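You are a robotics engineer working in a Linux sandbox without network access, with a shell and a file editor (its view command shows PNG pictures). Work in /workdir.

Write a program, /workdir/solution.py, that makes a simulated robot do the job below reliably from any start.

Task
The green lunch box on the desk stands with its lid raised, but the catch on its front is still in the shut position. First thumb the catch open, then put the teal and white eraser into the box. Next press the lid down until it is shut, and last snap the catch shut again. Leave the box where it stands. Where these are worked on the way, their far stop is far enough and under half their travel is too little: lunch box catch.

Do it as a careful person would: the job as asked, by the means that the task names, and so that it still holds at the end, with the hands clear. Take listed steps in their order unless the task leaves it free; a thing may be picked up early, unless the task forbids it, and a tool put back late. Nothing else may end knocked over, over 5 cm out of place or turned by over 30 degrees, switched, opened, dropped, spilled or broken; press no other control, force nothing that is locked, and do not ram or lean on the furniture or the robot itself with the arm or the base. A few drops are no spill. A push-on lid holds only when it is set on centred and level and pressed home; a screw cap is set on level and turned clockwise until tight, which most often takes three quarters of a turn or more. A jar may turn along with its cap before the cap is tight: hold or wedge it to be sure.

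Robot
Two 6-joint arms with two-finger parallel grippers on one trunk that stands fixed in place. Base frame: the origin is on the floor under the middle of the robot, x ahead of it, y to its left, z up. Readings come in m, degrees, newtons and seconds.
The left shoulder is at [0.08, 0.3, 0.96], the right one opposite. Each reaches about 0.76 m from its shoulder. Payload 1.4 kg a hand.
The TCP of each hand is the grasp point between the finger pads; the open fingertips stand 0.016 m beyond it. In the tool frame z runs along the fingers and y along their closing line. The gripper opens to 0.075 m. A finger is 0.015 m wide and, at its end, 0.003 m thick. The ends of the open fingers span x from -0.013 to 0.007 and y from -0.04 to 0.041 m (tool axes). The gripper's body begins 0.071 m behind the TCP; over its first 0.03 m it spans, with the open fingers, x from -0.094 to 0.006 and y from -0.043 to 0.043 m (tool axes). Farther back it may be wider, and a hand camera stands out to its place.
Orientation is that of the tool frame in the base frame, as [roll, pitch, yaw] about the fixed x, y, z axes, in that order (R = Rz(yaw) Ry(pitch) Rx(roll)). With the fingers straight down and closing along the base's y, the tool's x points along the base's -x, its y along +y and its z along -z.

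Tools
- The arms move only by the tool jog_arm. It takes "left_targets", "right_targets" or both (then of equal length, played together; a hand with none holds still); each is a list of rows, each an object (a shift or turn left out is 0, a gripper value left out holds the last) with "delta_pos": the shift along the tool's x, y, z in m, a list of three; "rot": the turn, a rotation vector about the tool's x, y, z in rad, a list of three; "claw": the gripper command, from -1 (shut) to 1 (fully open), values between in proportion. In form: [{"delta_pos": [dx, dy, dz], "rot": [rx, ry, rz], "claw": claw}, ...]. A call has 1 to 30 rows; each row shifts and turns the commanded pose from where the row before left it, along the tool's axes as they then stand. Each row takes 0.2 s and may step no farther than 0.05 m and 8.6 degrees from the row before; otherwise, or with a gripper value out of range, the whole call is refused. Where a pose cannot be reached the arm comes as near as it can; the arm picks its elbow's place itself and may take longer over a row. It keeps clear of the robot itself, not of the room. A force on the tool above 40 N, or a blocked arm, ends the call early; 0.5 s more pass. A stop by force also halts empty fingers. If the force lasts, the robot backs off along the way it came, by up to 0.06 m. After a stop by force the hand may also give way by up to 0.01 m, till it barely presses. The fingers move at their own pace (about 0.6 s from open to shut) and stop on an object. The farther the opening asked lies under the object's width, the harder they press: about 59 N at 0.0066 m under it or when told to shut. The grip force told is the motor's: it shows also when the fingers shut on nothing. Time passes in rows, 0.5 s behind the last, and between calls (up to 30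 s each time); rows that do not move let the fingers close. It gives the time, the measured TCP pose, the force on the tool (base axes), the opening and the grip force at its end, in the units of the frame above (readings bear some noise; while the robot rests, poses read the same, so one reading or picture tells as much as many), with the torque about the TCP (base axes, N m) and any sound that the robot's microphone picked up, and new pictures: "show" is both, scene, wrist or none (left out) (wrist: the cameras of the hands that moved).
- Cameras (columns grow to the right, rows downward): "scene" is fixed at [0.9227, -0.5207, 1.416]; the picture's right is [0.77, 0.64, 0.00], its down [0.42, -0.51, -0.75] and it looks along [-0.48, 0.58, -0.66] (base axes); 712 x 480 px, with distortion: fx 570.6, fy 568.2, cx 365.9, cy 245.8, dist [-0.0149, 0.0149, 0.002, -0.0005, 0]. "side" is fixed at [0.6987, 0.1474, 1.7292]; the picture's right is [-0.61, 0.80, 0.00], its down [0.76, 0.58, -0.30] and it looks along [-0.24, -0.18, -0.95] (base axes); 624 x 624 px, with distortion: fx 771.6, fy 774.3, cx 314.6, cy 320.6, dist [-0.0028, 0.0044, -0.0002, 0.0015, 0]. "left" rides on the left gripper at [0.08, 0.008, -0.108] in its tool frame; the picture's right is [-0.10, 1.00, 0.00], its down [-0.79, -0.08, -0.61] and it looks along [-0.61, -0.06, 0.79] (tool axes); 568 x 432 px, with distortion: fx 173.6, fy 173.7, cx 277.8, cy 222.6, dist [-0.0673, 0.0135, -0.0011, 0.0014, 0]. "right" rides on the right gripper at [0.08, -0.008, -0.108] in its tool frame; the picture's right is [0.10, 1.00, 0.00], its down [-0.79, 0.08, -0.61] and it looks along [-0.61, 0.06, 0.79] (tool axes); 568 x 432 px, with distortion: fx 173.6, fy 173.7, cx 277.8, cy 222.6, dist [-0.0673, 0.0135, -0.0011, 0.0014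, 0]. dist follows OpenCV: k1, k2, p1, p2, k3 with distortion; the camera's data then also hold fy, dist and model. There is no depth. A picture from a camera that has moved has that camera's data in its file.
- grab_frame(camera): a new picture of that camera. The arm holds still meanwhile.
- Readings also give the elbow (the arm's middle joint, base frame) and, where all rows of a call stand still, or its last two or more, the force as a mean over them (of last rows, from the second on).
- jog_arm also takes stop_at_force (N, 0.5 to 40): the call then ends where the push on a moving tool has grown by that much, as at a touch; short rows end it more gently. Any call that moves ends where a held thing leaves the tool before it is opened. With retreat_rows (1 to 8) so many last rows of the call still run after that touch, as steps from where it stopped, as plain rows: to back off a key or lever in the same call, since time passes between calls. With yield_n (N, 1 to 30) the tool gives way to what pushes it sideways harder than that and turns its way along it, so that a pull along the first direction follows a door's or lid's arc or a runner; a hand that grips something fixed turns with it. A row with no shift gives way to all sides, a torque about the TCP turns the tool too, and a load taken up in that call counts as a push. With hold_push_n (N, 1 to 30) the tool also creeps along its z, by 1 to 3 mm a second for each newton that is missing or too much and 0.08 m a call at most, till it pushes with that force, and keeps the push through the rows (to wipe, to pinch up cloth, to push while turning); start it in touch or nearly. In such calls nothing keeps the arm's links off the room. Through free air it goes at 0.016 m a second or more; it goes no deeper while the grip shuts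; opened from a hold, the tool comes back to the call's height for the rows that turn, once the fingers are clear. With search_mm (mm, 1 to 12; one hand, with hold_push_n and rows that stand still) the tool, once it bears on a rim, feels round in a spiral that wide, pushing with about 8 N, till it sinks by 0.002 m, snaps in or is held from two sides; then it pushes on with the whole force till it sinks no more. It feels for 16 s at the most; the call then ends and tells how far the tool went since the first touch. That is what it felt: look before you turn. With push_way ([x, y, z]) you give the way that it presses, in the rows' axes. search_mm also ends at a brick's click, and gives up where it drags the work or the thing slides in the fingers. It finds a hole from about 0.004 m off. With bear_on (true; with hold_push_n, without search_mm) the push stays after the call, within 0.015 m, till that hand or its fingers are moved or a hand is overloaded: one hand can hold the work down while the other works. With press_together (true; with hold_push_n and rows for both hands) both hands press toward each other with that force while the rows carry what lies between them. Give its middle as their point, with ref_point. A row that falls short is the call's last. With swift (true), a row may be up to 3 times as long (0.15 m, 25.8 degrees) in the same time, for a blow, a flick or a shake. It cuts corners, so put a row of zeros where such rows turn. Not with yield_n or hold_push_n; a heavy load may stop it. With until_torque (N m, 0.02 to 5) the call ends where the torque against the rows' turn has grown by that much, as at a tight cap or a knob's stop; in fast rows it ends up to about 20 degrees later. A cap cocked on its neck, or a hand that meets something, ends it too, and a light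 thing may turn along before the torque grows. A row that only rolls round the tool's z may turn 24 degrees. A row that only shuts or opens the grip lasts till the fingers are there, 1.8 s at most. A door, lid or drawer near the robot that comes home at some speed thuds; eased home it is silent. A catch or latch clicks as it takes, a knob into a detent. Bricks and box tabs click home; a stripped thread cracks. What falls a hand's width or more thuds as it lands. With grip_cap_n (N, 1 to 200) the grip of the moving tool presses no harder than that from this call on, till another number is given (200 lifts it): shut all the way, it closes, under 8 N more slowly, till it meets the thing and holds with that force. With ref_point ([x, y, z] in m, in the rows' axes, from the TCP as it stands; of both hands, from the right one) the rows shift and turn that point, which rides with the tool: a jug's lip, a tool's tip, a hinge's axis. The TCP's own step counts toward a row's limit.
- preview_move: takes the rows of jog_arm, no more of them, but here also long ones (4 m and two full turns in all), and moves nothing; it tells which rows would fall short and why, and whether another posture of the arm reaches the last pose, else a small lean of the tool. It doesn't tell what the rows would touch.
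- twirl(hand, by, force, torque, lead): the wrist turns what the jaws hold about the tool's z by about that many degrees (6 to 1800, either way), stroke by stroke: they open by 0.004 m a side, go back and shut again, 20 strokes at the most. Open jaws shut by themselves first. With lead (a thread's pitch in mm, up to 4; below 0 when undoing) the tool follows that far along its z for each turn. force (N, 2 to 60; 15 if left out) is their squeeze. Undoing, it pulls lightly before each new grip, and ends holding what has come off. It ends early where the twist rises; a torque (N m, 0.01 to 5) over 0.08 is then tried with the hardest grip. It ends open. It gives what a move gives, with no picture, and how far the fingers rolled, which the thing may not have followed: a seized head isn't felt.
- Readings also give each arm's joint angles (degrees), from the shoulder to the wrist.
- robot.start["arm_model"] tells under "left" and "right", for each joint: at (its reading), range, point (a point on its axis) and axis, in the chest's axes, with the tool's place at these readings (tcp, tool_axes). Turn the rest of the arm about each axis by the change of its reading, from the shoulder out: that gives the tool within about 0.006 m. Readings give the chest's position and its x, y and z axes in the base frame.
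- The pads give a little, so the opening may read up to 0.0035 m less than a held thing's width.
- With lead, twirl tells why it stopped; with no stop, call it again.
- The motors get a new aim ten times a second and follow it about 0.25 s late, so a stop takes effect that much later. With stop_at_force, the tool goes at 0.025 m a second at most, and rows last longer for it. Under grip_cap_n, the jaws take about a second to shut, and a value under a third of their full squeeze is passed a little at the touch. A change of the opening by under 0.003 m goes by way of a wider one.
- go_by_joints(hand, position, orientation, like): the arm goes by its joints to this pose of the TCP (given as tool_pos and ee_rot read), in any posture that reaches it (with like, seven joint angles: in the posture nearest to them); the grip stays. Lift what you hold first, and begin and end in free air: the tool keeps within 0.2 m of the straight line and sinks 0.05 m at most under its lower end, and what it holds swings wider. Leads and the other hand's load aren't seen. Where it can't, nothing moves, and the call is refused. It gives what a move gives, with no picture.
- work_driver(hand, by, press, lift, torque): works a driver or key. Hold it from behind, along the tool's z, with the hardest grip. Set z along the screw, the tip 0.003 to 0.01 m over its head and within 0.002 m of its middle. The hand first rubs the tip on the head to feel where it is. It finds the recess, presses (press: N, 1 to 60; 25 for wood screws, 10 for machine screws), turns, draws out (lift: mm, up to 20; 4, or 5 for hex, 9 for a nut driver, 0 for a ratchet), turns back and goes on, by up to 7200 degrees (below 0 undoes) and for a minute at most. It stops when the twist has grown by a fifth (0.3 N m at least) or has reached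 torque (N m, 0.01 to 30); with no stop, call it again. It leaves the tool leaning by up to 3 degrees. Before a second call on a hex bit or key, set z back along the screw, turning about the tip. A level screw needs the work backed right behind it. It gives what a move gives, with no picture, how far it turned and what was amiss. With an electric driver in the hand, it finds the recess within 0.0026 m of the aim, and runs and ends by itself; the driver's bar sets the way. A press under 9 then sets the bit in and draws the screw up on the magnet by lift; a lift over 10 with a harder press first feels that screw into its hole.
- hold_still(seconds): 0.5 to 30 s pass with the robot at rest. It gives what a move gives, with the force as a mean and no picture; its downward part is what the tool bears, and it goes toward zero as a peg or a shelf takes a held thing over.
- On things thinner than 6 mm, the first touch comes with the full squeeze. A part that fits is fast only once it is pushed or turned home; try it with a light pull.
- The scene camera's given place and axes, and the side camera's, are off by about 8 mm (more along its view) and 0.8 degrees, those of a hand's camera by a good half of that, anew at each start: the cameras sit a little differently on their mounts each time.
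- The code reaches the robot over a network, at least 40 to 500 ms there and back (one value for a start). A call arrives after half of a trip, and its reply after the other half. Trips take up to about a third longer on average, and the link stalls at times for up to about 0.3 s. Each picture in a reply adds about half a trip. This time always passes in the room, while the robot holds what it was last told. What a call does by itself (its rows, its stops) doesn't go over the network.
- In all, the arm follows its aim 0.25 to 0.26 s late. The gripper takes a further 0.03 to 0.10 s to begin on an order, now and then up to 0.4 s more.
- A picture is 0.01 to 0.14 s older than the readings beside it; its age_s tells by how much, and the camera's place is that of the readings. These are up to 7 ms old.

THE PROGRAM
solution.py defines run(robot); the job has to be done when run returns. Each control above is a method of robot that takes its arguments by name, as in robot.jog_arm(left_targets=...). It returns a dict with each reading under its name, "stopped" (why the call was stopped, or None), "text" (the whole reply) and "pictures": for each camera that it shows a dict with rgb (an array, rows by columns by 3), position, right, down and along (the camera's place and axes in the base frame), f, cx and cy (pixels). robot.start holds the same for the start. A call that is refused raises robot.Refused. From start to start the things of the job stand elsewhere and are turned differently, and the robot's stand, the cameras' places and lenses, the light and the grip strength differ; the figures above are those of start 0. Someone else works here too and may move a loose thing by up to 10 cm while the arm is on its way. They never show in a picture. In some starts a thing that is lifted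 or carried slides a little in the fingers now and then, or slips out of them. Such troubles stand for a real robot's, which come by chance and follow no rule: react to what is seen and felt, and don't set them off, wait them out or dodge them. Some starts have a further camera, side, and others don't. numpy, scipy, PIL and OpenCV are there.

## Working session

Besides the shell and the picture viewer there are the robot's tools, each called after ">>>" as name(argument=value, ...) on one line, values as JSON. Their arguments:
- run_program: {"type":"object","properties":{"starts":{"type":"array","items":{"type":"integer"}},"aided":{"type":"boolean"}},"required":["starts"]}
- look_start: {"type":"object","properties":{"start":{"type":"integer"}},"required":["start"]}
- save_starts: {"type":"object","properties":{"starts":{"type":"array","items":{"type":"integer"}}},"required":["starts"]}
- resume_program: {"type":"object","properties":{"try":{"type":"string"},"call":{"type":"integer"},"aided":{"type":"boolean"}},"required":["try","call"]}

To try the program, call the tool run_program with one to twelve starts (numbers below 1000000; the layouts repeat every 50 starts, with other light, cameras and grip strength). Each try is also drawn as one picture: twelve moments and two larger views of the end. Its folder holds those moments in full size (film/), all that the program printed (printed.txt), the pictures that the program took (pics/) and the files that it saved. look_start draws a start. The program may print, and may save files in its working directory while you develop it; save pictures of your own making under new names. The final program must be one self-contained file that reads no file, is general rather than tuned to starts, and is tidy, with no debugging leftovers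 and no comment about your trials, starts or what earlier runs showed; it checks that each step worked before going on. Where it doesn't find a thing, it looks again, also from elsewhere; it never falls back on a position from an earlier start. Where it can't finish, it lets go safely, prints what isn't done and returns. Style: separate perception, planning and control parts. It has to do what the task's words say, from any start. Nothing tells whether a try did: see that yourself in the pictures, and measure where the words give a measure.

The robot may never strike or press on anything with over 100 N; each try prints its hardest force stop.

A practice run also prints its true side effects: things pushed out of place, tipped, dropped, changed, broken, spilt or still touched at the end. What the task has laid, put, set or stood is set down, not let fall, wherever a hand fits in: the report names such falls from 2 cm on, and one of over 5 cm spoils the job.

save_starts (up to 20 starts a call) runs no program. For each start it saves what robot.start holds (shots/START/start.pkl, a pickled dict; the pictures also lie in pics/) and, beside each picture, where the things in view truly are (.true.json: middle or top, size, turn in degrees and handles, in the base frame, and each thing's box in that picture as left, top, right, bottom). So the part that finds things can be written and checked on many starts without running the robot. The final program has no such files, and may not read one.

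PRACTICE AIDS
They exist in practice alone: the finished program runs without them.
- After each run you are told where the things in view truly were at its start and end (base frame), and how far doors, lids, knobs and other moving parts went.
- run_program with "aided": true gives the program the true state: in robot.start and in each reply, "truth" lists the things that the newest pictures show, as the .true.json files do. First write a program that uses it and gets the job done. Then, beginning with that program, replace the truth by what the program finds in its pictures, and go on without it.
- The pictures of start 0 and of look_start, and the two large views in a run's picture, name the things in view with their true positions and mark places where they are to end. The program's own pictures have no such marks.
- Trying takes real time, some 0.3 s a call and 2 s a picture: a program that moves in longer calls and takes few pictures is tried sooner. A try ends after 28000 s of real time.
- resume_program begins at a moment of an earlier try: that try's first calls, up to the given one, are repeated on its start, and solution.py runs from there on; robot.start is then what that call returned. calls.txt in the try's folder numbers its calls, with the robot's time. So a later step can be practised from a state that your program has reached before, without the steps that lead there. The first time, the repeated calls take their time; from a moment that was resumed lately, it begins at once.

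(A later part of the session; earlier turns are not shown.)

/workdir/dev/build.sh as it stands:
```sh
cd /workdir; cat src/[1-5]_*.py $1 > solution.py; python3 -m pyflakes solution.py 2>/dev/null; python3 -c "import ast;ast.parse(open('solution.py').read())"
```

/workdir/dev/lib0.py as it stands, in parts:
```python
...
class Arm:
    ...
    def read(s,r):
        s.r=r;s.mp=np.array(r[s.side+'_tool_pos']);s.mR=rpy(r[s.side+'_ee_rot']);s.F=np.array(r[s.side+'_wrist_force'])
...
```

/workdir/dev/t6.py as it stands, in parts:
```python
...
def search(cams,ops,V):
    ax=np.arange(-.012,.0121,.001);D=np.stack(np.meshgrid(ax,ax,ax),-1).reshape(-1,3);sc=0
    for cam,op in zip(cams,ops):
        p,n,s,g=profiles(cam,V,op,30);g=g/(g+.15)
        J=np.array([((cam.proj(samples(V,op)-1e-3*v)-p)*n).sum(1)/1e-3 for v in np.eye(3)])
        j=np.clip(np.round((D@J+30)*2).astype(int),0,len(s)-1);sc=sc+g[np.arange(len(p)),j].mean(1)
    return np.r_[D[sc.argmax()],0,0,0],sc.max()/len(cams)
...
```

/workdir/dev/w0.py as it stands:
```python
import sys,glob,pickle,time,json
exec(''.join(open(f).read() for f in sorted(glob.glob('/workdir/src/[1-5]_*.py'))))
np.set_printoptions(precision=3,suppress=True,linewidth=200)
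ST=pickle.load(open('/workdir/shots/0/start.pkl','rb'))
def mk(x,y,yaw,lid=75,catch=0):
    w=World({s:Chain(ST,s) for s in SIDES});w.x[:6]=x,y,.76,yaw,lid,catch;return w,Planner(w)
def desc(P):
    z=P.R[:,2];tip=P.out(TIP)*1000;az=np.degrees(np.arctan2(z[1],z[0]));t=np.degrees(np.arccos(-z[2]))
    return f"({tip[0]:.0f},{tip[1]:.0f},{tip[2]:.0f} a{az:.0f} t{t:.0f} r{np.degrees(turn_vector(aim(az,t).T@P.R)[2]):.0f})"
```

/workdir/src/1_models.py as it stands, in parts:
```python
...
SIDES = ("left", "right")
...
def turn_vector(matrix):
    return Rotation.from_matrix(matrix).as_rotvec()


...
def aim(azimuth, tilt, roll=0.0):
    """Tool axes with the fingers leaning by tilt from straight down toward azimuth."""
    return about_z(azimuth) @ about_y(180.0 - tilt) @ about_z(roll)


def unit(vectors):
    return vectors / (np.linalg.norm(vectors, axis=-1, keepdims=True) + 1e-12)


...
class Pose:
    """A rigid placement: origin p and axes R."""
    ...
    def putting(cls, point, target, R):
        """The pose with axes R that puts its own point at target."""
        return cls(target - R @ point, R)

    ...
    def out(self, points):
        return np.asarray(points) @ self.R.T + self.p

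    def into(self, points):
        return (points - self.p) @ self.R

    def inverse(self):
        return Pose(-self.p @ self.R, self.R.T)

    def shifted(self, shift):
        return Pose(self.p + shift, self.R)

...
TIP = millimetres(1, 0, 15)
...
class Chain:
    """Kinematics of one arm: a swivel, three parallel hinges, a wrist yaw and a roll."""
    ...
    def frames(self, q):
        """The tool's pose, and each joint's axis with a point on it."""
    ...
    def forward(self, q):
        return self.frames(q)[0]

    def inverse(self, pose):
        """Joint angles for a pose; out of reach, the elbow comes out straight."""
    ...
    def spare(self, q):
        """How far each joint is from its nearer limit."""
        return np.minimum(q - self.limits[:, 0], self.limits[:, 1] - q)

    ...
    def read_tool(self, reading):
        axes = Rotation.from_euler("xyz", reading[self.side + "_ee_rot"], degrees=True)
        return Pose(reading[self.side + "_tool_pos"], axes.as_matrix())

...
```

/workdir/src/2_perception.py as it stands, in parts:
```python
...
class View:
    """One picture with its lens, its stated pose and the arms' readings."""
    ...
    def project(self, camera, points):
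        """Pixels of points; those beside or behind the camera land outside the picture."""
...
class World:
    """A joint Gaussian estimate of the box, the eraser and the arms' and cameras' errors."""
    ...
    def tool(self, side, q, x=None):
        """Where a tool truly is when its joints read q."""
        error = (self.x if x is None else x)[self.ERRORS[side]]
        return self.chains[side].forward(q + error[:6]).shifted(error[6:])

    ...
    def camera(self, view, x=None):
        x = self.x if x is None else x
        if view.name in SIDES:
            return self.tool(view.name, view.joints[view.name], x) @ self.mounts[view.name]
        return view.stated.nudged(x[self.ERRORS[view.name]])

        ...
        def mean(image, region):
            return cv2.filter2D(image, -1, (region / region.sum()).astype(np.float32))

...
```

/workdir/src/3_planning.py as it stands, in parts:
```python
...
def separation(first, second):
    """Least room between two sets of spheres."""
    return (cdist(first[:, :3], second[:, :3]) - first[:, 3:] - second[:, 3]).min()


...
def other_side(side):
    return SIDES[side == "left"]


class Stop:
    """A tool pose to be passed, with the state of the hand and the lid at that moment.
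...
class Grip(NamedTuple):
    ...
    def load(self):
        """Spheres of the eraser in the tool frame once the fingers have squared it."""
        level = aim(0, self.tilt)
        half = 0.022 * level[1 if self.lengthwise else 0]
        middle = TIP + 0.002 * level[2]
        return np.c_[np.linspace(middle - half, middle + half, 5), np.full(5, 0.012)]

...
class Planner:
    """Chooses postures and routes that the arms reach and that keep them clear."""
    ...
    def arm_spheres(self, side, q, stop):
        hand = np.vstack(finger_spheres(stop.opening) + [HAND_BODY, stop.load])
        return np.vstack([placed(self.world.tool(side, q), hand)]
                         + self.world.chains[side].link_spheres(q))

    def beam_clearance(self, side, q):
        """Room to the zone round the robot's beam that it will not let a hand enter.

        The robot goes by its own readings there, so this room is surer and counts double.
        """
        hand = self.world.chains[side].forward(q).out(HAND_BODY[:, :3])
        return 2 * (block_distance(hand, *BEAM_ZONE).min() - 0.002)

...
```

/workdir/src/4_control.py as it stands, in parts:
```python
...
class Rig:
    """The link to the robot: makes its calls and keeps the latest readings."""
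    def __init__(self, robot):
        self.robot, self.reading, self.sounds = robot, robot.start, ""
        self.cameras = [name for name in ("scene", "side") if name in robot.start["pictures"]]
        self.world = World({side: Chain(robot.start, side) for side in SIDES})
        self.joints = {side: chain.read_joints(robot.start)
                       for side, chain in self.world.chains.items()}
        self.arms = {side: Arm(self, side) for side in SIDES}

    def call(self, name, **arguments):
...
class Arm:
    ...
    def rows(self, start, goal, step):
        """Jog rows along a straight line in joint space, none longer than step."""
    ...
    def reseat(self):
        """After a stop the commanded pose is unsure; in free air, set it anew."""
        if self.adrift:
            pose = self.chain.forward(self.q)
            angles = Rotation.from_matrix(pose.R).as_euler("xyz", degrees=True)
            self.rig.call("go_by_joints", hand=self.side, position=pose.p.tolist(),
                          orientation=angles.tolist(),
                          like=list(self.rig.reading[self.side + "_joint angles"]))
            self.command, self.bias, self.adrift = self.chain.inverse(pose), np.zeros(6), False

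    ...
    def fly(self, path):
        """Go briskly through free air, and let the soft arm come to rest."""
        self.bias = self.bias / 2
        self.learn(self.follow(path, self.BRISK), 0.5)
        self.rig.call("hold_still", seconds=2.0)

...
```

View /workdir/runs/032_start43/film.png

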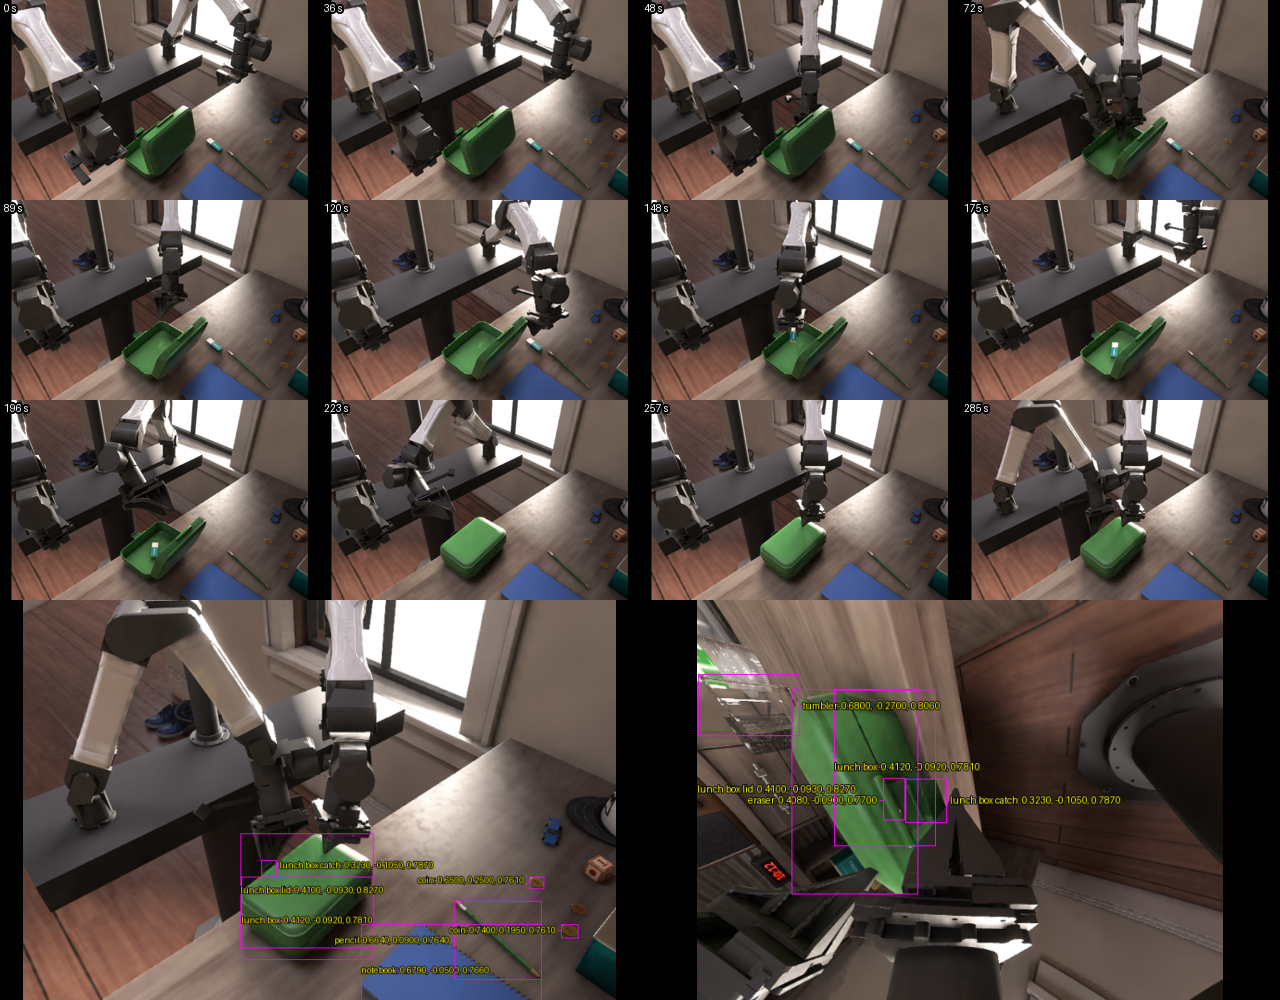

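```bash
cd /workdir && cat > dev/w2.py <<'E'
exec(open('dev/w0.py').read())
import os
def sep(w,p,ql,qr):
    a=p.arm_spheres('left',ql,Stop());b=p.arm_spheres('right',qr,Stop())
    d=cdist(a[:,:3],b[:,:3])-a[:,3:]-b[:,3];i,j=np.unravel_index(d.argmin(),d.shape);return round(d.min()*1000),i-len(a),j-len(b)
for run in sorted(glob.glob('runs/*/log.pkl')):
    L=pickle.load(open(run,'rb'))
    if 'joints' not in L or 'start' not in L: continue
    w=World({s:Chain(L['start'],s) for s in SIDES});p=Planner(w);last={};rows=[]
    for n,side,c,cmd,q,*_ in L['joints']:
        last[side]=cmd,q
        if len(last)==2:
            o=other_side(side);k=lambda i,j:sep(w,p,*[(last[s][i] if s==side else last[s][j]) for s in SIDES])
            rows.append((k(0,1),k(0,0),n,c))
    if rows: print(run[5:-8],min(rows),'cmd-cmd',min(r[1] for r in rows))
    if '032' in run: print(*rows[-12:-6],sep='\n');print(last)
E
python3 dev/w2.py | cut -c1-200 | tail -60; ls runs/032_start43/ runs/032_start43/film
```

```text
runs/032_start43/:
calls.txt
film
film.png
log.pkl
pics
printed.txt
solution.py
trace.txt

runs/032_start43/film:
00_0s.png
01_36s.png
02_48s.png
03_72s.png
04_89s.png
05_120s.png
06_148s.png
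07_175s.png
08_196s.png
09_223s.png
10_257s.png
11_285s.pngTraceback (most recent call last):
  File "/workdir/dev/w2.py", line 7, in <module>
    L=pickle.load(open(run,'rb'))
EOFError: Ran out of input
```

```bash
cd /workdir && sed -i "s/^    L=pickle.load(open(run,'rb'))/    if os.path.getsize(run)<10: continue\n    L=pickle.load(open(run,'rb'))/" dev/w2.py && python3 dev/w2.py | cut -c1-200 | tail -60
```

```text
010_start28 ((3, np.int64(-27), np.int64(-19)), (3, np.int64(-27), np.int64(-19)), 122, 'sc.approach.travel') cmd-cmd (-1, np.int64(-32), np.int64(-38))
011_start0 ((16, np.int64(-43), np.int64(-56)), (44, np.int64(-3), np.int64(-56)), 33, 'oc') cmd-cmd (24, np.int64(-29), np.int64(-20))
011_start11 ((6, np.int64(-1), np.int64(-1)), (-6, np.int64(-1), np.int64(-1)), 154, 'sc') cmd-cmd (-6, np.int64(-1), np.int64(-1))
011_start16 ((6, np.int64(-43), np.int64(-56)), (43, np.int64(-4), np.int64(-56)), 31, 'oc') cmd-cmd (11, np.int64(-56), np.int64(-20))
011_start26 ((9, np.int64(-1), np.int64(-1)), (0, np.int64(-1), np.int64(-1)), 123, 'sc') cmd-cmd (0, np.int64(-1), np.int64(-1))
013_start10 ((12, np.int64(-1), np.int64(-1)), (-2, np.int64(-1), np.int64(-1)), 110, 'sc') cmd-cmd (-2, np.int64(-1), np.int64(-1))
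013_start11 ((15, np.int64(-1), np.int64(-1)), (-3, np.int64(-1), np.int64(-1)), 116, 'sc') cmd-cmd (-3, np.int64(-1), np.int64(-1))
013_start21 ((15, np.int64(-77), np.int64(-44)), (29, np.int64(-88), np.int64(-32)), 27, 'oc') cmd-cmd (-10, np.int64(-33), np.int64(-1))
013_start24 ((10, np.int64(-1), np.int64(-19)), (10, np.int64(-1), np.int64(-19)), 101, 'sc.approach.travel') cmd-cmd (-1, np.int64(-90), np.int64(-44))
013_start26 ((12, np.int64(-77), np.int64(-44)), (23, np.int64(-88), np.int64(-32)), 27, 'oc') cmd-cmd (-3, np.int64(-33), np.int64(-1))
013_start27 ((15, np.int64(-43), np.int64(-56)), (45, np.int64(-3), np.int64(-56)), 29, 'oc') cmd-cmd (17, np.int64(-56), np.int64(-1))
014_start2 ((-19, np.int64(-27), np.int64(-16)), (-22, np.int64(-27), np.int64(-16)), 130, 'abandon.withdraw') cmd-cmd (-22, np.int64(-27), np.int64(-16))
014_start28 ((2, np.int64(-27), np.int64(-19)), (2, np.int64(-27), np.int64(-19)), 101, 'sc.approach.travel') cmd-cmd (-16, np.int64(-32), np.int64(-38))
014_start32 ((21, np.int64(-43), np.int64(-36)), (-9, np.int64(-49), np.int64(-63)), 136, 'sc') cmd-cmd (-9, np.int64(-49), np.int64(-63))
014_start5 ((9, np.int64(-1), np.int64(-1)), (-14, np.int64(-90), np.int64(-44)), 215, 'sc') cmd-cmd (-14, np.int64(-90), np.int64(-44))
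014_start7 ((8, np.int64(-61), np.int64(-38)), (28, np.int64(-1), np.int64(-7)), 30, 'oc') cmd-cmd (-5, np.int64(-90), np.int64(-44))
014_start8 ((30, np.int64(-35), np.int64(-56)), (54, np.int64(-2), np.int64(-56)), 29, 'oc') cmd-cmd (38, np.int64(-1), np.int64(-56))
017_start13 ((13, np.int64(-56), np.int64(-20)), (9, np.int64(-56), np.int64(-20)), 124, 'sc') cmd-cmd (8, np.int64(-56), np.int64(-20))
017_start2 ((5, np.int64(-43), np.int64(-44)), (21, np.int64(-1), np.int64(-34)), 27, 'oc') cmd-cmd (-6, np.int64(-32), np.int64(-1))
017_start20 ((15, np.int64(-3), np.int64(-1)), (-7, np.int64(-32), np.int64(-38)), 124, 'sc') cmd-cmd (-7, np.int64(-32), np.int64(-38))
017_start24 ((11, np.int64(-43), np.int64(-44)), (19, np.int64(-1), np.int64(-56)), 28, 'oc') cmd-cmd (-7, np.int64(-90), np.int64(-44))
017_start28 ((13, np.int64(-1), np.int64(-50)), (21, np.int64(-1), np.int64(-34)), 25, 'oc') cmd-cmd (6, np.int64(-43), np.int64(-61))
017_start3 ((4, np.int64(-43), np.int64(-32)), (25, np.int64(-1), np.int64(-56)), 30, 'oc') cmd-cmd (-11, np.int64(-33), np.int64(-1))
019_start24 ((13, np.int64(-43), np.int64(-44)), (19, np.int64(-1), np.int64(-56)), 27, 'oc') cmd-cmd (19, np.int64(-1), np.int64(-56))
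019_start53 ((7, np.int64(-43), np.int64(-32)), (27, np.int64(-1), np.int64(-56)), 27, 'oc') cmd-cmd (-11, np.int64(-91), np.int64(-44))
019_start55 ((13, np.int64(-43), np.int64(-36)), (-21, np.int64(-35), np.int64(-62)), 129, 'sc') cmd-cmd (-21, np.int64(-35), np.int64(-62))
019_start57 ((17, np.int64(-61), np.int64(-38)), (35, np.int64(-61), np.int64(-29)), 32, 'oc') cmd-cmd (-5, np.int64(-90), np.int64(-44))
019_start61 ((14, np.int64(-1), np.int64(-1)), (-6, np.int64(-1), np.int64(-1)), 118, 'sc') cmd-cmd (-6, np.int64(-1), np.int64(-1))
019_start63 ((14, np.int64(-1), np.int64(-1)), (-2, np.int64(-33), np.int64(-1)), 125, 'sc') cmd-cmd (-2, np.int64(-33), np.int64(-1))
019_start71 ((28, np.int64(-77), np.int64(-44)), (39, np.int64(-88), np.int64(-38)), 28, 'oc') cmd-cmd (15, np.int64(-32), np.int64(-1))
019_start74 ((11, np.int64(-43), np.int64(-44)), (18, np.int64(-1), np.int64(-56)), 30, 'oc') cmd-cmd (-22, np.int64(-20), np.int64(-49))
022_start100 ((17, np.int64(-43), np.int64(-56)), (44, np.int64(-3), np.int64(-56)), 37, 'oc') cmd-cmd (34, np.int64(-1), np.int64(-56))
022_start101 ((13, np.int64(-1), np.int64(-1)), (-4, np.int64(-90), np.int64(-44)), 134, 'sc') cmd-cmd (-4, np.int64(-90), np.int64(-44))
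022_start104 ((17, np.int64(-1), np.int64(-1)), (-3, np.int64(-34), np.int64(-1)), 132, 'sc') cmd-cmd (-3, np.int64(-34), np.int64(-1))
022_start106 ((11, np.int64(-56), np.int64(-20)), (-16, np.int64(-32), np.int64(-1)), 138, 'sc') cmd-cmd (-16, np.int64(-32), np.int64(-1))
022_start108 ((0, np.int64(-1), np.int64(-1)), (-17, np.int64(-1), np.int64(-1)), 132, 'sc') cmd-cmd (-17, np.int64(-1), np.int64(-1))
022_start109 ((12, np.int64(-1), np.int64(-1)), (-6, np.int64(-90), np.int64(-44)), 132, 'sc') cmd-cmd (-6, np.int64(-90), np.int64(-44))
022_start110 ((11, np.int64(-1), np.int64(-1)), (-8, np.int64(-33), np.int64(-1)), 138, 'sc') cmd-cmd (-8, np.int64(-33), np.int64(-1))
022_start112 ((14, np.int64(-1), np.int64(-1)), (-14, np.int64(-32), np.int64(-38)), 134, 'sc') cmd-cmd (-14, np.int64(-32), np.int64(-38))
022_start24 ((12, np.int64(-49), np.int64(-107)), (15, np.int64(-1), np.int64(-56)), 32, 'oc') cmd-cmd (-22, np.int64(-20), np.int64(-49))
022_start3 ((5, np.int64(-43), np.int64(-44)), (25, np.int64(-1), np.int64(-56)), 33, 'oc') cmd-cmd (-8, np.int64(-91), np.int64(-44))
023_start100 ((16, np.int64(-43), np.int64(-56)), (41, np.int64(-3), np.int64(-56)), 39, 'oc') cmd-cmd (29, np.int64(-1), np.int64(-56))
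023_start114 ((10, np.int64(-56), np.int64(-20)), (-14, np.int64(-32), np.int64(-38)), 137, 'sc') cmd-cmd (-14, np.int64(-32), np.int64(-38))
023_start115 ((13, np.int64(-1), np.int64(-1)), (-4, np.int64(-32), np.int64(-38)), 135, 'sc') cmd-cmd (-4, np.int64(-32), np.int64(-38))
023_start116 ((17, np.int64(-56), np.int64(-20)), (12, np.int64(-56), np.int64(-20)), 140, 'sc') cmd-cmd (12, np.int64(-56), np.int64(-20))
023_start117 ((8, np.int64(-50), np.int64(-20)), (-11, np.int64(-50), np.int64(-20)), 159, 'sc') cmd-cmd (-11, np.int64(-50), np.int64(-20))
023_start118 ((12, np.int64(-37), np.int64(-38)), (32, np.int64(-1), np.int64(-27)), 38, 'oc') cmd-cmd (-13, np.int64(-32), np.int64(-38))
023_start119 ((19, np.int64(-76), np.int64(-44)), (29, np.int64(-88), np.int64(-44)), 29, 'oc') cmd-cmd (-3, np.int64(-32), np.int64(-1))
023_start122 ((12, np.int64(-43), np.int64(-44)), (26, np.int64(-1), np.int64(-56)), 31, 'oc') cmd-cmd (-9, np.int64(-33), np.int64(-1))
023_start123 ((5, np.int64(-44), np.int64(-44)), (-14, np.int64(-32), np.int64(-38)), 140, 'sc') cmd-cmd (-16, np.int64(-32), np.int64(-38))
023_start125 ((8, np.int64(-1), np.int64(-34)), (33, np.int64(-1), np.int64(-33)), 26, 'oc.approach') cmd-cmd (3, np.int64(-1), np.int64(-1))
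026_start312 ((15, np.int64(-1), np.int64(-1)), (-10, np.int64(-32), np.int64(-38)), 155, 'sc') cmd-cmd (-10, np.int64(-32), np.int64(-38))
032_start43 ((16, np.int64(-43), np.int64(-32)), (34, np.int64(-1), np.int64(-50)), 33, 'oc') cmd-cmd (19, np.int64(-49), np.int64(-61))
((30, np.int64(-20), np.int64(-31)), (20, np.int64(-49), np.int64(-61)), 118, 'sc.approach')
((47, np.int64(-20), np.int64(-31)), (28, np.int64(-49), np.int64(-61)), 123, 'sc.approach')
((45, np.int64(-20), np.int64(-31)), (23, np.int64(-49), np.int64(-61)), 125, 'sc.reach_under_catch')
((38, np.int64(-20), np.int64(-28)), (19, np.int64(-49), np.int64(-55)), 126, 'sc.reach_under_catch')
((40, np.int64(-81), np.int64(-61)), (19, np.int64(-49), np.int64(-61)), 128, 'withdraw')
((40, np.int64(-81), np.int64(-61)), (19, np.int64(-49), np.int64(-61)), 130, 'withdraw')
{'left': (array([40.727, 45.597, 78.766, 47.074, 82.774, 13.286]), array([40.735, 42.083, 76.974, 45.093, 80.583, 14.055])), 'right': (array([ 57.537,  30.195, 124.338,  18.926, 122.73 , -12.061]), ar
```

View /workdir/runs/032_start43/film/11_285s.png

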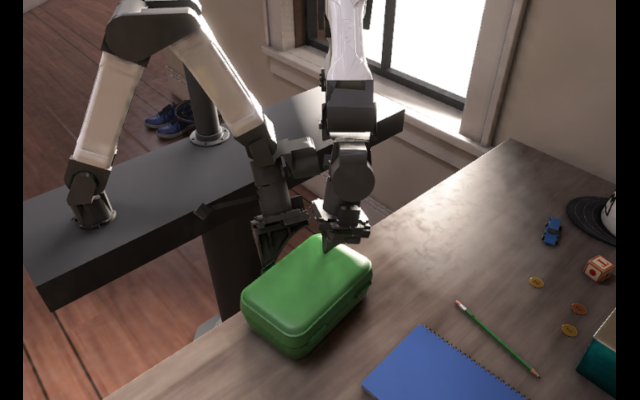

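```bash
cd /workdir && grep -l 'other arm' runs/*/trace.txt; cat > dev/w3.py <<'E'
exec(open('dev/w0.py').read())
import os
G=dict(fin=slice(-115,-61),palm=slice(-61,-31),gmot=slice(-31,-30),wrist=slice(-30,-26),stalk=slice(-26,-20),cam=slice(-20,-19),sh=slice(-19,-18),up=slice(-18,-12),fore=slice(-12,-6),wmot=slice(-6,None))
K=list(G)
def seps(p,ql,qr):
    a=p.arm_spheres('left',ql,Stop());b=p.arm_spheres('right',qr,Stop())
    d=cdist(a[:,:3],b[:,:3])-a[:,3:]-b[:,3];M=np.array([[d[G[i],G[j]].min() for j in K] for i in K])*1000;return M
best=np.full((10,10),999.)
for run in sorted(glob.glob('runs/*/log.pkl')):
    if os.path.getsize(run)<10: continue
    L=pickle.load(open(run,'rb'))
    if 'joints' not in L or 'start' not in L: continue
    bad='other arm' in open(run.replace('log.pkl','trace.txt')).read()
    w=World({s:Chain(L['start'],s) for s in SIDES});p=Planner(w);last={}
    for n,side,c,cmd,q,*_ in L['joints']:
        last[side]=cmd,q
        if len(last)==2:
            M=seps(p,*[(last[s][0] if s==side else last[s][1]) for s in SIDES])
            if not bad: best=np.minimum(best,np.minimum(M,M.T))
            if '032' in run and n==126: M0=M;print(last)
print(K);print(best.round().astype(int));print(M0.round().astype(int))
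E
python3 dev/w3.py; ls runs/032_start43/pics | tail -12
```

```text
runs/032_start43/trace.txt
{'left': (array([40.727, 45.597, 78.766, 47.074, 82.774, 13.286]), array([40.735, 42.083, 76.974, 45.093, 80.583, 14.055])), 'right': (array([ 57.522,  30.825, 123.847,  18.733, 122.687, -11.772]), array([ 57.708,  30.159, 124.729,  18.578, 123.236, -11.249]))}
['fin', 'palm', 'gmot', 'wrist', 'stalk', 'cam', 'sh', 'up', 'fore', 'wmot']
[[ 32  12  58  41  48  33 108 144  53  37]
 [ 12   4  42  21  21   3  63 105  26   8]
 [ 58  42  85  61  61  40  55  82  66  37]
 [ 41  21  61  58  59  44 -10 -19  51  23]
 [ 48  21  61  59  57  35  97 123  93  34]
 [ 33   3  40  44  35  25 156 182  80  17]
 [108  63  55 -10  97 156 407 240  45  -3]
 [144 105  82 -19 123 182 240 209   1  14]
 [ 53  26  66  51  93  80  45   1  47  23]
 [ 37   8  37  23  34  17  -3  14  23   0]]
[[ 62  39  78  82 125 187 313 325 121  96]
 [ 87  49  78  71 111 168 287 287  87  80]
 [167 133 161 161 201 248 352 332 160 164]
 [133  93 118 116 162 218 322 250 107 118]
 [108  64  60  58 126 204 313 306  73  60]
 [ 95  54  42  38 111 190 298 293  57  41]
 [307 261 259 197 314 373 410 396 240 237]
 [324 282 262 168 314 371 396 272 189 227]
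 [221 175 186 120 225 273 339 234 111 158]
 [161 118 136 123 181 235 327 281 109 128]]
135_scene.json
135_scene.png
136_side.json
136_side.png
139_right.json
139_right.png
140_scene.json
140_scene.png
141_side.json
141_side.png
143_right.json
143_right.png
```

```bash
cd /workdir && cat > dev/x5.py <<'E'


def run(robot):
    import pickle,time
    rig=Rig(robot);w=rig.world;p=Planner(w);rng=np.random.default_rng(1);out=[]
    ch=w.chains
    def goto(side,pose):
        rig.call('go_by_joints',hand=side,position=pose.p.tolist(),orientation=Rotation.from_matrix(pose.R).as_euler('xyz',degrees=True).tolist())
    rig.call('jog_arm',left_targets=[dict(claw=-1)]*5,right_targets=[dict(claw=-1)]*5)
    home=Pose([.36,-.36,1.0],aim(10,20));goto('right',home)
    for i in range(10):
        while True:
            L=Pose.putting(TIP,np.array([rng.uniform(.42,.52),rng.uniform(-.05,.0),.98]),aim(rng.uniform(-80,-35),rng.uniform(20,55),rng.choice([0,-45,45,-90,90])))
            if np.all(ch['left'].spare(ch['left'].inverse(L))>15): break
        goto('left',L);rig.call('hold_still',seconds=1)
        ql=rig.joints['left'];A=p.arm_spheres('left',ql,Stop());n=0
        while n<36:
            R=aim(rng.uniform(-35,60),rng.uniform(15,60),rng.choice([0,-90,90]))
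            tgt=L.out(TIP)+rng.uniform([-.15,-.05,-.08],[.02,.06,.05]);d=unit(np.array([rng.uniform(-.5,.5),-1,rng.uniform(-.2,.2)]))
            E=Pose.putting(TIP,tgt,R);qs=[ch['right'].inverse(E.shifted(d*s)) for s in np.linspace(0,.2,9)]
            if any(np.any(ch['right'].spare(q)<10) or p.beam_clearance('right',q)<.03 for q in qs): continue
            if separation(A,p.arm_spheres('right',qs[0],Stop()))>-.015 or separation(A,p.arm_spheres('right',qs[-1],Stop()))<.08: continue
            n+=1;S=E.shifted(d*.2);now=ch['right'].read_tool(rig.reading)
            m=home.inverse()@S;m2=S.inverse()@E
            rows=[dict(delta_pos=x.p.tolist(),rot=turn_vector(x.R).tolist()) for x in (m,m2)]
            r=robot.preview_move(right_targets=rows)
            out.append(dict(ql=ql,E=(E.p,E.R),d=d,text=r['text']))
    pickle.dump(dict(out=out,start={k:v for k,v in robot.start.items() if k!='pictures'}),open('pv.pkl','wb'))
    for o in out[:3]: print(o['text'][:600])
E
sh dev/build.sh dev/x5.py
```

```text
(no output)
```

>>> run_program(starts=[0], aided=true)

```text
start 0: the program ran to its end; ended at 107 s after 382 calls; force stops 0; side effects: none; picture: runs/033_start0/film.png
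truly, at the start (base frame, m): lunch box catch middle [0.582, -0.099, 0.807], turned to 0.0 degrees (shut 0.0, open 80.0); eraser middle [0.593, 0.167, 0.766], turned 87.0 degrees; lunch box middle [0.659, -0.086, 0.781], turned -80.0 degrees; lunch box lid middle [0.732, -0.073, 0.881], turned to 75.0 degrees (shut 0.0, open 105.0); coin middle [0.75, 0.25, 0.761], turned -90.0 degrees; tumbler middle [0.78, -0.27, 0.806], turned -90.0 degrees; sponge middle [0.77, -0.51, 0.778]; rear wheel middle [0.808, 0.41, 0.766], turned to 0.0 degrees (shut 0.0, open 360.0); toy car middle [0.815, 0.39, 0.773], turned -70.0 degrees; front wheel middle [0.822, 0.37, 0.766], turned to 0.0 degrees (shut 0.0, open 360.0)
truly, at the end (base frame, m): lunch box catch middle [0.582, -0.099, 0.807], turned to 0.0 degrees (shut 0.0, open 80.0); eraser middle [0.593, 0.167, 0.766], turned 87.0 degrees; lunch box middle [0.659, -0.086, 0.781], turned -80.0 degrees; lunch box lid middle [0.732, -0.073, 0.881], turned to 75.0 degrees (shut 0.0, open 105.0)
truly, parts that move: lunch box catch turns from 0 (shut) to 80 (open) degrees: 0 at the start, 0 to 0 on the way, 0 at the end; lunch box lid turns from 0 (shut) to 105 (open) degrees: 75 at the start, 75 to 75 on the way, 75 at the end; rear wheel turns from 0 (shut) to 360 (open) degrees: 0 at the start, 0 to 0 on the way, 0 at the end; front wheel turns from 0 (shut) to 360 (open) degrees: 0 at the start, 0 to 0 on the way, 0 at the end
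right hand would fall short: row 2 (row 2: the arm would meet the other arm; short by 0.016 m and 0.0 degrees; no clear posture reaches the last pose from here; it does with the tool turned by [6.0, -14.0, 0.0] degrees about the base axes)
right hand would fall short: row 2 (row 2: the arm would meet the other arm; short by 0.022 m and 0.0 degrees; no clear posture reaches the last pose from here; it does with the tool turned by [5.0, -14.0, 0.0] degrees about the base axes)
every row is in reach
```

```bash
cd /workdir && sh dev/build.sh; cat > dev/w4.py <<'E'
exec(open('dev/w0.py').read())
import re,collections
G=dict(fin=slice(-115,-61),palm=slice(-61,-31),gmot=slice(-31,-30),wrist=slice(-30,-26),stalk=slice(-26,-20),cam=slice(-20,-19),sh=slice(-19,-18),up=slice(-18,-12),fore=slice(-12,-6),wmot=slice(-6,None))
K=list(G)
D=pickle.load(open('runs/033_start0/pv.pkl','rb'));w=World({s:Chain(D['start'],s) for s in SIDES});p=Planner(w)
def seps(ql,qr):
    a=p.arm_spheres('left',ql,Stop());b=p.arm_spheres('right',qr,Stop())
    d=cdist(a[:,:3],b[:,:3])-a[:,3:]-b[:,3];return np.array([[d[G[i],G[j]].min() for j in K] for i in K])*1000
H=[];kinds=collections.Counter()
for o in D['out']:
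    m=re.search(r'row 2: the arm would meet the other arm; short by ([\d.]+) m and ([\d.]+) deg',o['text'])
    kinds['row 1' if 'row 1' in o['text'] else 'met' if m else o['text'][:70]]+=1
    if m and 'row 1' not in o['text']:
        q=w.chains['right'].inverse(Pose(*o['E']).shifted(o['d']*float(m[1])));M=seps(o['ql'],q);i,j=np.unravel_index(M.argmin(),M.shape)
        H.append((M.min(),K[i],K[j],float(m[1]),float(m[2]),o['ql'],q,M))
if __name__=='__main__':
  print(kinds)
  by=collections.defaultdict(list)
  for h in H: by[tuple(sorted(h[1:3]))].append(round(h[0]))
  for k,v in sorted(by.items()): print(k,sorted(v))
E
python3 dev/w4.py
```

```text
Counter({'met': 235, 'every row is in reach': 125})
('cam', 'fin') [-16, -12, -11]
('cam', 'gmot') [-21, 25]
('cam', 'palm') [-27, -19, -18, -18, -14, -13, -5, 19, 23]
('cam', 'wmot') [-25, -22]
('cam', 'wrist') [-38, -32, -28, -27, -18, -15, -15, -9, 3, 13, 17]
('fin', 'fin') [-11]
('fin', 'gmot') [16]
('fin', 'palm') [-22, -21, -20, -20, -19, -19, -18, -18, -17, -17, -17, -17, -16, -16, -15, -15, -14, -13, -13, -12, -12, -12, -11, -10, -8, -8, -8, -7, -7, -6, -6, -5, -5, -4, -4, -4, -3, 1, 2, 3, 4, 5, 6, 7, 9, 12, 15, 18, 19, 22, 23, 32]
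('fin', 'wrist') [-17]
('fore', 'wrist') [-18]
('gmot', 'palm') [-32, -31, -30, -25, -23, -23, -23, -23, -22, -19, -18, -18, -17, -15, -14, -14, -6, 2, 16, 19, 21, 29, 32]
('palm', 'palm') [-32, -29, -26, -26, -25, -24, -23, -23, -22, -22, -22, -21, -21, -20, -20, -20, -20, -20, -19, -19, -19, -19, -19, -19, -19, -18, -18, -18, -18, -18, -16, -16, -16, -16, -16, -15, -15, -15, -15, -15, -15, -14, -14, -14, -14, -13, -13, -13, -13, -12, -12, -11, -10, -8, -8, -8, -7, -7, -5, -5, -4, -4, -2, -2, 4, 4, 5, 6, 6, 7, 7, 8, 9, 16, 16, 18, 24, 29]
('palm', 'stalk') [-19, -2]
('palm', 'wmot') [-20, -16, -16, -9]
('palm', 'wrist') [-33, -31, -28, -22, -22, -21, -21, -21, -18, -15, -15, -14, -12, -12, -12, -10, -10, -8, -8, -5, -5, -4, -3, -3, -2, -2, -1, 0, 1, 2, 2, 6, 8, 16, 23, 24, 26, 28, 34, 36, 39, 40, 43, 50, 50]
```

```bash
cd /workdir && cat > dev/w5.py <<'E'
exec(open('dev/w4.py').read().split("if __name__")[0])
from scipy.optimize import least_squares
F=[(o['ql'],w.chains['right'].inverse(Pose(*o['E']))) for o in D['out'] if 'every row' in o['text']]
B=[(h[5],h[6]) for h in H]
L=pickle.load(open('runs/032_start43/log.pkl','rb'))
B.append((np.array([40.735, 42.083, 76.974, 45.093, 80.583, 14.055]),np.array([ 57.522,  30.825, 123.847,  18.733, 122.687, -11.772])))
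def pre(S):
    o=[]
    for k,s in enumerate(SIDES):
        T=[w.chains[s].frames(q[k]) for q in S]
        o.append((np.array([t[0].p for t in T]),np.array([t[0].R for t in T]),np.array([t[2] for t in T])))
    return o
PB,PF=pre(B),pre(F)
sh=np.linspace(0,1,10)[:,None]
def sph(x,P,k):
    p,R,pts=P;C=x[1:].reshape(-1,7);out=[];rad=[]
    for c in C:
        loc=(c[:3]+sh*(c[3:6]-c[:3]))*[1,1-2*k,1];out.append(p[:,None]+np.einsum('nij,kj->nki',R,loc));rad+= [c[6]]*10
    out.append(pts[:,2,None]+sh*(pts[:,3,None]-pts[:,2,None]));rad+=[x[0]]*10
    return np.concatenate(out,1),np.array(rad)
def gap(x,P):
    (a,ra),(b,rb)=sph(x,P[0],0),sph(x,P[1],1)
    return (np.linalg.norm(a[:,:,None]-b[:,None],axis=-1)-ra[:,None]-rb).min((1,2))
def res(x): return np.r_[gap(x,PB),np.minimum(gap(x,PF),0)]*1000
for name,x0 in dict(one=[.04,0,0,-.2,0,0,-.05,.05],off=[.04,-.044,0,-.2,-.044,0,-.08,.05],two=[.04,-.044,0,-.2,-.044,0,-.08,.04,.08,0,-.11,.06,0,-.11,.03],two2=[.04,-.044,0,-.2,-.044,0,-.08,.04,0,0,-.11,0,0,-.02,.04],three=[.04,-.044,0,-.2,-.044,0,-.08,.04,.08,0,-.11,.06,0,-.11,.03,0,0,-.1,0,0,0,.03]).items():
    r=least_squares(res,np.array(x0),loss='soft_l1',f_scale=2,x_scale=.01,max_nfev=60);e=res(r.x)
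    print(name,(r.x*1000).round(0),'rms',np.sqrt(np.mean(e[:len(B)]**2)).round(1),np.percentile(e[:len(B)],[0,5,50,95,100]),'run43',e[len(B)-1].round(1),'free',e[len(B):].min().round(1))
E
OMP_NUM_THREADS=1 python3 dev/w5.py
```

```text
one [ -18.  -71.   -7. -223.  -35.    6. -151.   68.] rms 17.9 [-36.167 -16.261   0.915  36.86   81.32 ] run43 54.9 free -16.9
off [ -19.  -72.   -7. -224.  -35.    6. -151.   68.] rms 17.9 [-36.468 -16.25    0.868  36.925  81.38 ] run43 54.9 free -16.9
two [ -19.  -72.   -7. -224.  -35.    6. -151.   68. -121. -102. -229.    8.  -50.  -80.  -33.] rms 17.9 [-36.569 -16.25    0.858  36.958  81.356] run43 54.9 free -16.9
two2 [ -27.  -70.   -2. -232.  -39.    7. -168.   72.   22.    3. -181.  -42.  -48.   -3.    6.] rms 15.8 [-36.688 -15.508   0.797  35.139  81.223] run43 55.4 free -16.3
three [  44.  -63.   -7. -204.  -36.    8. -146.   65.  -76.  -32.  -58.  -48.  -86.  -77.  -72.   89. -136. -133. -180. -109.  -14.  -51.] rms 14.2 [-44.862 -12.361   1.328  22.038  85.413] run43 40.5 free -25.9
```

```bash
cd /workdir && cat > dev/w6.py <<'E'
exec(open('dev/w5.py').read().split("for name,x0")[0])
def feats(ql,qr):
    (Tl,al,pl),(Tr,ar,pr)=w.chains['left'].frames(ql),w.chains['right'].frames(qr)
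    P=lambda T,p:[T.p,T.out([0,0,-.1]),T.out([-.044,0,-.166]),T.out([.08,0,-.108]),p[3],p[4],p[2]]
    return cdist(P(Tl,pl),P(Tr,pr))*1000
N='tcp b100 wrist cam cuff p4 elbow'.split()
A=np.array([feats(*b) for b in B]);print('min dist between key points (rows left, cols right)',N);print(A.min(0).round());print('5th pct');print(np.percentile(A,5,axis=0).round())
for h in sorted(H,key=lambda h:-h[0])[:14]:
    (Tl,al,pl),(Tr,ar,pr)=w.chains['left'].frames(h[5]),w.chains['right'].frames(h[6])
    print(round(h[0]),h[1:4],'Rtcp in L',(Tl.into(Tr.p)*1000).round(),'Rwrist in L',(Tl.into(Tr.out([-.044,0,-.166]))*1000).round(),'Lcam in R',(Tr.into(Tl.out([.08,0,-.108]))*1000).round(),'Rcam in L',(Tl.into(Tr.out([.08,0,-.108]))*1000).round())
Tl,Tr=w.chains['left'].forward(B[-1][0]),w.chains['right'].forward(B[-1][1])
print('43','Rtcp in L',(Tl.into(Tr.p)*1000).round(),'Rwrist in L',(Tl.into(Tr.out([-.044,0,-.166]))*1000).round(),'Lcam in R',(Tr.into(Tl.out([.08,0,-.108]))*1000).round())
E
OMP_NUM_THREADS=1 python3 dev/w6.py
```

```text
min dist between key points (rows left, cols right) ['tcp', 'b100', 'wrist', 'cam', 'cuff', 'p4', 'elbow']
[[  6.  49.  92.  76. 157.  87. 307.]
 [ 56.  74.  75.  57. 130.  62. 300.]
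 [125.  93. 116.  88. 143.  87. 322.]
 [ 66.  24.  38.  57.  99.  32. 223.]
 [183. 150. 129. 120. 121. 103. 323.]
 [135. 104. 101. 121. 121.  84. 320.]
 [312. 224. 147. 240. 151. 138. 342.]]
5th pct
[[ 32.  80. 129. 119. 198. 129. 365.]
 [ 80.  88. 106. 125. 159.  87. 349.]
 [147. 129. 123. 165. 154.  94. 342.]
 [102.  60.  76.  88. 126.  68. 321.]
 [210. 168. 142. 209. 150. 109. 338.]
 [164. 132. 114. 183. 134.  90. 341.]
 [374. 318. 271. 313. 268. 256. 409.]]
50 ('palm', 'wrist', 0.161) Rtcp in L [   6. -124.   97.] Rwrist in L [-102. -135.  -36.] Lcam in R [  69.  205. -126.] Rcam in L [  27. -181.  -23.]
50 ('palm', 'wrist', 0.123) Rtcp in L [ 84. -47.  88.] Rwrist in L [  53. -125.  -62.] Lcam in R [  31.  113. -163.] Rcam in L [164. -58. -19.]
43 ('palm', 'wrist', 0.125) Rtcp in L [  16. -118.   99.] Rwrist in L [ -16. -133.  -69.] Lcam in R [  33.  147. -195.] Rcam in L [ 103. -140.   -1.]
40 ('palm', 'wrist', 0.065) Rtcp in L [  6. -94. 102.] Rwrist in L [ -16. -128.  -65.] Lcam in R [  17.  152. -187.] Rcam in L [  97. -137.   12.]
39 ('palm', 'wrist', 0.118) Rtcp in L [-38. -30. 145.] Rwrist in L [ -79. -105.   -4.] Lcam in R [  26.  204. -191.] Rcam in L [  31. -123.   76.]
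36 ('palm', 'wrist', 0.132) Rtcp in L [ -53. -118.  124.] Rwrist in L [ -99. -121.  -42.] Lcam in R [-242.  102. -127.] Rcam in L [-127. -209.   59.]
34 ('palm', 'wrist', 0.125) Rtcp in L [-58. -84. 134.] Rwrist in L [-120. -104.  -25.] Lcam in R [-273.   26.  -97.] Rcam in L [-169. -149.   95.]
32 ('palm', 'gmot', 0.114) Rtcp in L [ -23. -132.   93.] Rwrist in L [ -56. -139.  -75.] Lcam in R [-225.   61. -118.] Rcam in L [ -86. -229.   24.]
32 ('fin', 'palm', 0.067) Rtcp in L [ 27. -87.  90.] Rwrist in L [ -50. -129.  -58.] Lcam in R [  -4.  182. -128.] Rcam in L [  69. -172.   -5.]
29 ('palm', 'palm', 0.075) Rtcp in L [-33. -96.  95.] Rwrist in L [-110. -126.  -55.] Lcam in R [-243.  -43.  -50.] Rcam in L [-155. -146.   73.]
29 ('palm', 'gmot', 0.091) Rtcp in L [ -13. -146.   70.] Rwrist in L [ -63. -141.  -94.] Lcam in R [-223.   57.  -92.] Rcam in L [ -85. -236.    2.]
28 ('palm', 'wrist', 0.111) Rtcp in L [   9. -104.   83.] Rwrist in L [-100. -114.  -49.] Lcam in R [  66.  185. -117.] Rcam in L [  27. -163.  -36.]
26 ('wrist', 'palm', 0.076) Rtcp in L [   5. -154.  -65.] Rwrist in L [ -46. -147. -229.] Lcam in R [-175.    6.   20.] Rcam in L [ -66. -244. -134.]
25 ('cam', 'gmot', 0.109) Rtcp in L [200.  31.  51.] Rwrist in L [ 182.  -19. -113.] Lcam in R [-141.  -27. -141.] Rcam in L [286. -39. -26.]
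43 Rtcp in L [ 60. -86.  82.] Rwrist in L [120. -85. -79.] Lcam in R [-131.  -45. -157.]
```

```bash
cd /workdir && cat > dev/w7.py <<'E'
exec(open('dev/w5.py').read().split("def pre")[0])
print(np.histogram([h[3] for h in H],bins=np.arange(0,.2,.005))[0], max(h[4] for h in H))
def pre(S):
    o=[]
    for k,s in enumerate(SIDES):
        fr=[]
        for q in S:
            c=w.chains[s];T,a,p=c.frames(q[k]);wr=T.out(c.tool.into(c.wrist))
            fore=unit(p[3]-p[2])
            fr.append([np.c_[T.R,T.p],np.c_[a[4],a[3],np.cross(a[4],a[3]),wr],np.c_[fore,a[3],np.cross(fore,a[3]),p[3]]])
        o.append(np.array(fr))
    return o
PB,PF=pre(B),pre(F)
sh=np.linspace(0,1,8)[:,None]
def sph(x,Fr,links):
    out=[];rad=[]
    for c,l in zip(x.reshape(-1,7),links):
        loc=np.c_[c[:3]+sh*(c[3:6]-c[:3]),np.ones(8)];out.append(np.einsum('nij,kj->nki',Fr[:,l],loc));rad+=[c[6]]*8
    return np.concatenate(out,1),np.array(rad)
def gap(x,P,links):
    (a,ra),(b,rb)=sph(x,P[0],links),sph(x,P[1],links)
    return (np.linalg.norm(a[:,:,None]-b[:,None],axis=-1)-ra[:,None]-rb).min((1,2))
hand=[-.044,0,-.16,-.044,0,-.08,.04];mot=[0,0,0,.09,0,0,.04];fore=[0,0,0,-.25,0,0,.04];tip=[0,0,-.1,0,0,0,.02];cam=[0,0,-.11,.08,0,-.11,.02]
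for name,(x0,links) in dict(a=(hand+mot,[0,1]),b=(hand+mot+tip,[0,1,0]),c=(hand+mot+cam+fore,[0,1,0,2]),d=(hand+[0,0,0,-.07,0,0,.04],[0,1]),e=(hand+mot+[0,0,0,.05,0,0,.04],[0,1,2])).items():
    def res(x): return np.r_[gap(x,PB,links),np.minimum(gap(x,PF,links),0)]*1000
    r=least_squares(res,np.array(x0),loss='soft_l1',f_scale=4,x_scale=.01,max_nfev=50);e=res(r.x)
    print(name,(r.x*1000).round(0).reshape(-1,7),'rms',np.sqrt(np.mean(e[:len(B)]**2)).round(1),np.percentile(e[:len(B)],[0,5,50,95,100]),'run43',e[len(B)-1].round(1),'free',e[len(B):].min().round(1))
T,a,p=w.chains['right'].frames(B[-1][1]);wr=T.out(w.chains['right'].tool.into(w.chains['right'].wrist));print((np.array([a[4],a[3],np.cross(a[4],a[3])])@(p-wr).T).T*1000)
E
OMP_NUM_THREADS=1 python3 dev/w7.py
```

```text
[ 5  9 12 15 17 12 18 15 10 10 17 13  9  9  8 12  8  8  6  4  2  6  2  1  1  2  1  1  1  0  0  0  1  0  0  0  0  0  0] 0.0
a [[ -80.   11. -220.  -35.   -1. -152.   65.]
 [  -4.    4.    9.   73.  -20.   66.   29.]] rms 18.0 [-45.972 -17.161   0.606  35.231  89.476] run43 61.4 free -20.3
b [[ -40.   34. -408.  -61.    5. -196.   67.]
 [ -24.  -58.   69.  -53.   30.   40.    9.]
 [  92.   16. -159.  -68.  -62.  -37.    5.]] rms 10.1 [-39.807 -12.475   0.432  21.678  37.582] run43 37.6 free -12.0
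c [[ -70.   56. -187.  -41.  -11.  -72.   18.]
 [ -61.   18.   26.   52.   20.   29.   42.]
 [  38.  -48. -105.  110.  -19. -105.  -17.]
 [  -7.   84.    1. -269.   42.  -14.   47.]] rms 8.3 [-18.74  -12.364   0.424  14.324  31.538] run43 11.9 free -32.9
d [[  61.   42. -147.  -50.  -13.  -79.   18.]
 [  61.   19.   30.  -69.   19.   20.   39.]] rms 9.7 [-19.157 -11.241   1.017  17.872  51.236] run43 51.2 free -43.0
e [[ -14.   -1. -164.  -45.   -0. -142.   56.]
 [   9.    7.   15.  137.   91.   26.   37.]
 [ -48.   -5.  110.   67.   38.   24.   52.]] rms 11.4 [-38.003 -16.192   0.975  18.805  44.718] run43 28.9 free -17.8
[[ 320.457    0.032  -38.656]
 [ 295.895    0.038  -76.991]
 [ 135.464    0.068 -286.643]
 [  -0.048    0.051  -73.924]
 [ -39.545    0.062    0.038]
 [  -0.001  -19.086   29.741]]
```

```bash
cd /workdir && cat > dev/w8.py <<'E'
exec(open('dev/w0.py').read())
L=pickle.load(open('runs/032_start43/log.pkl','rb'));w=World({s:Chain(L['start'],s) for s in SIDES});p=Planner(w)
e=L['log'][24];w.x=e['after'];w.mounts={k:Pose(*m) for k,m in e['mounts'].items()};out=[]
for v in e['views']:
    if v['name'] in SIDES: continue
    V=View(v['name'],v['picture'],v['joints'],v['openings']);cam=w.camera(V);im=cv2.resize(V.rgb,None,fx=2,fy=2,interpolation=cv2.INTER_CUBIC);im=np.uint8(255*(im/255.)**.6);raw=im.copy();c=[]
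    for s in SIDES:
        S=p.arm_spheres(s,V.joints[s],Stop())[-31:];px=V.project(cam,S[:,:3]);r=S[:,3]*V.focal[0]/cam.into(S[:,:3])[:,2];c.append(px[-6])
        for k,(a,b) in enumerate(zip(px,r)): cv2.circle(im,tuple(np.int32(2*a)),int(2*b),(255,0,0) if k>=25 else (255,255,0),1)
    x,y=np.int32(2*np.mean(c,0));x=np.clip(x,280,im.shape[1]-280);y=np.clip(y,230,im.shape[0]-230)
    out.append(np.hstack([i[y-230:y+230,x-280:x+280] for i in (raw,im)]))
cv2.imwrite('dev/m1.png',np.vstack(out)[...,::-1])
E
python3 dev/w8.py
```

```text
(no output)
```

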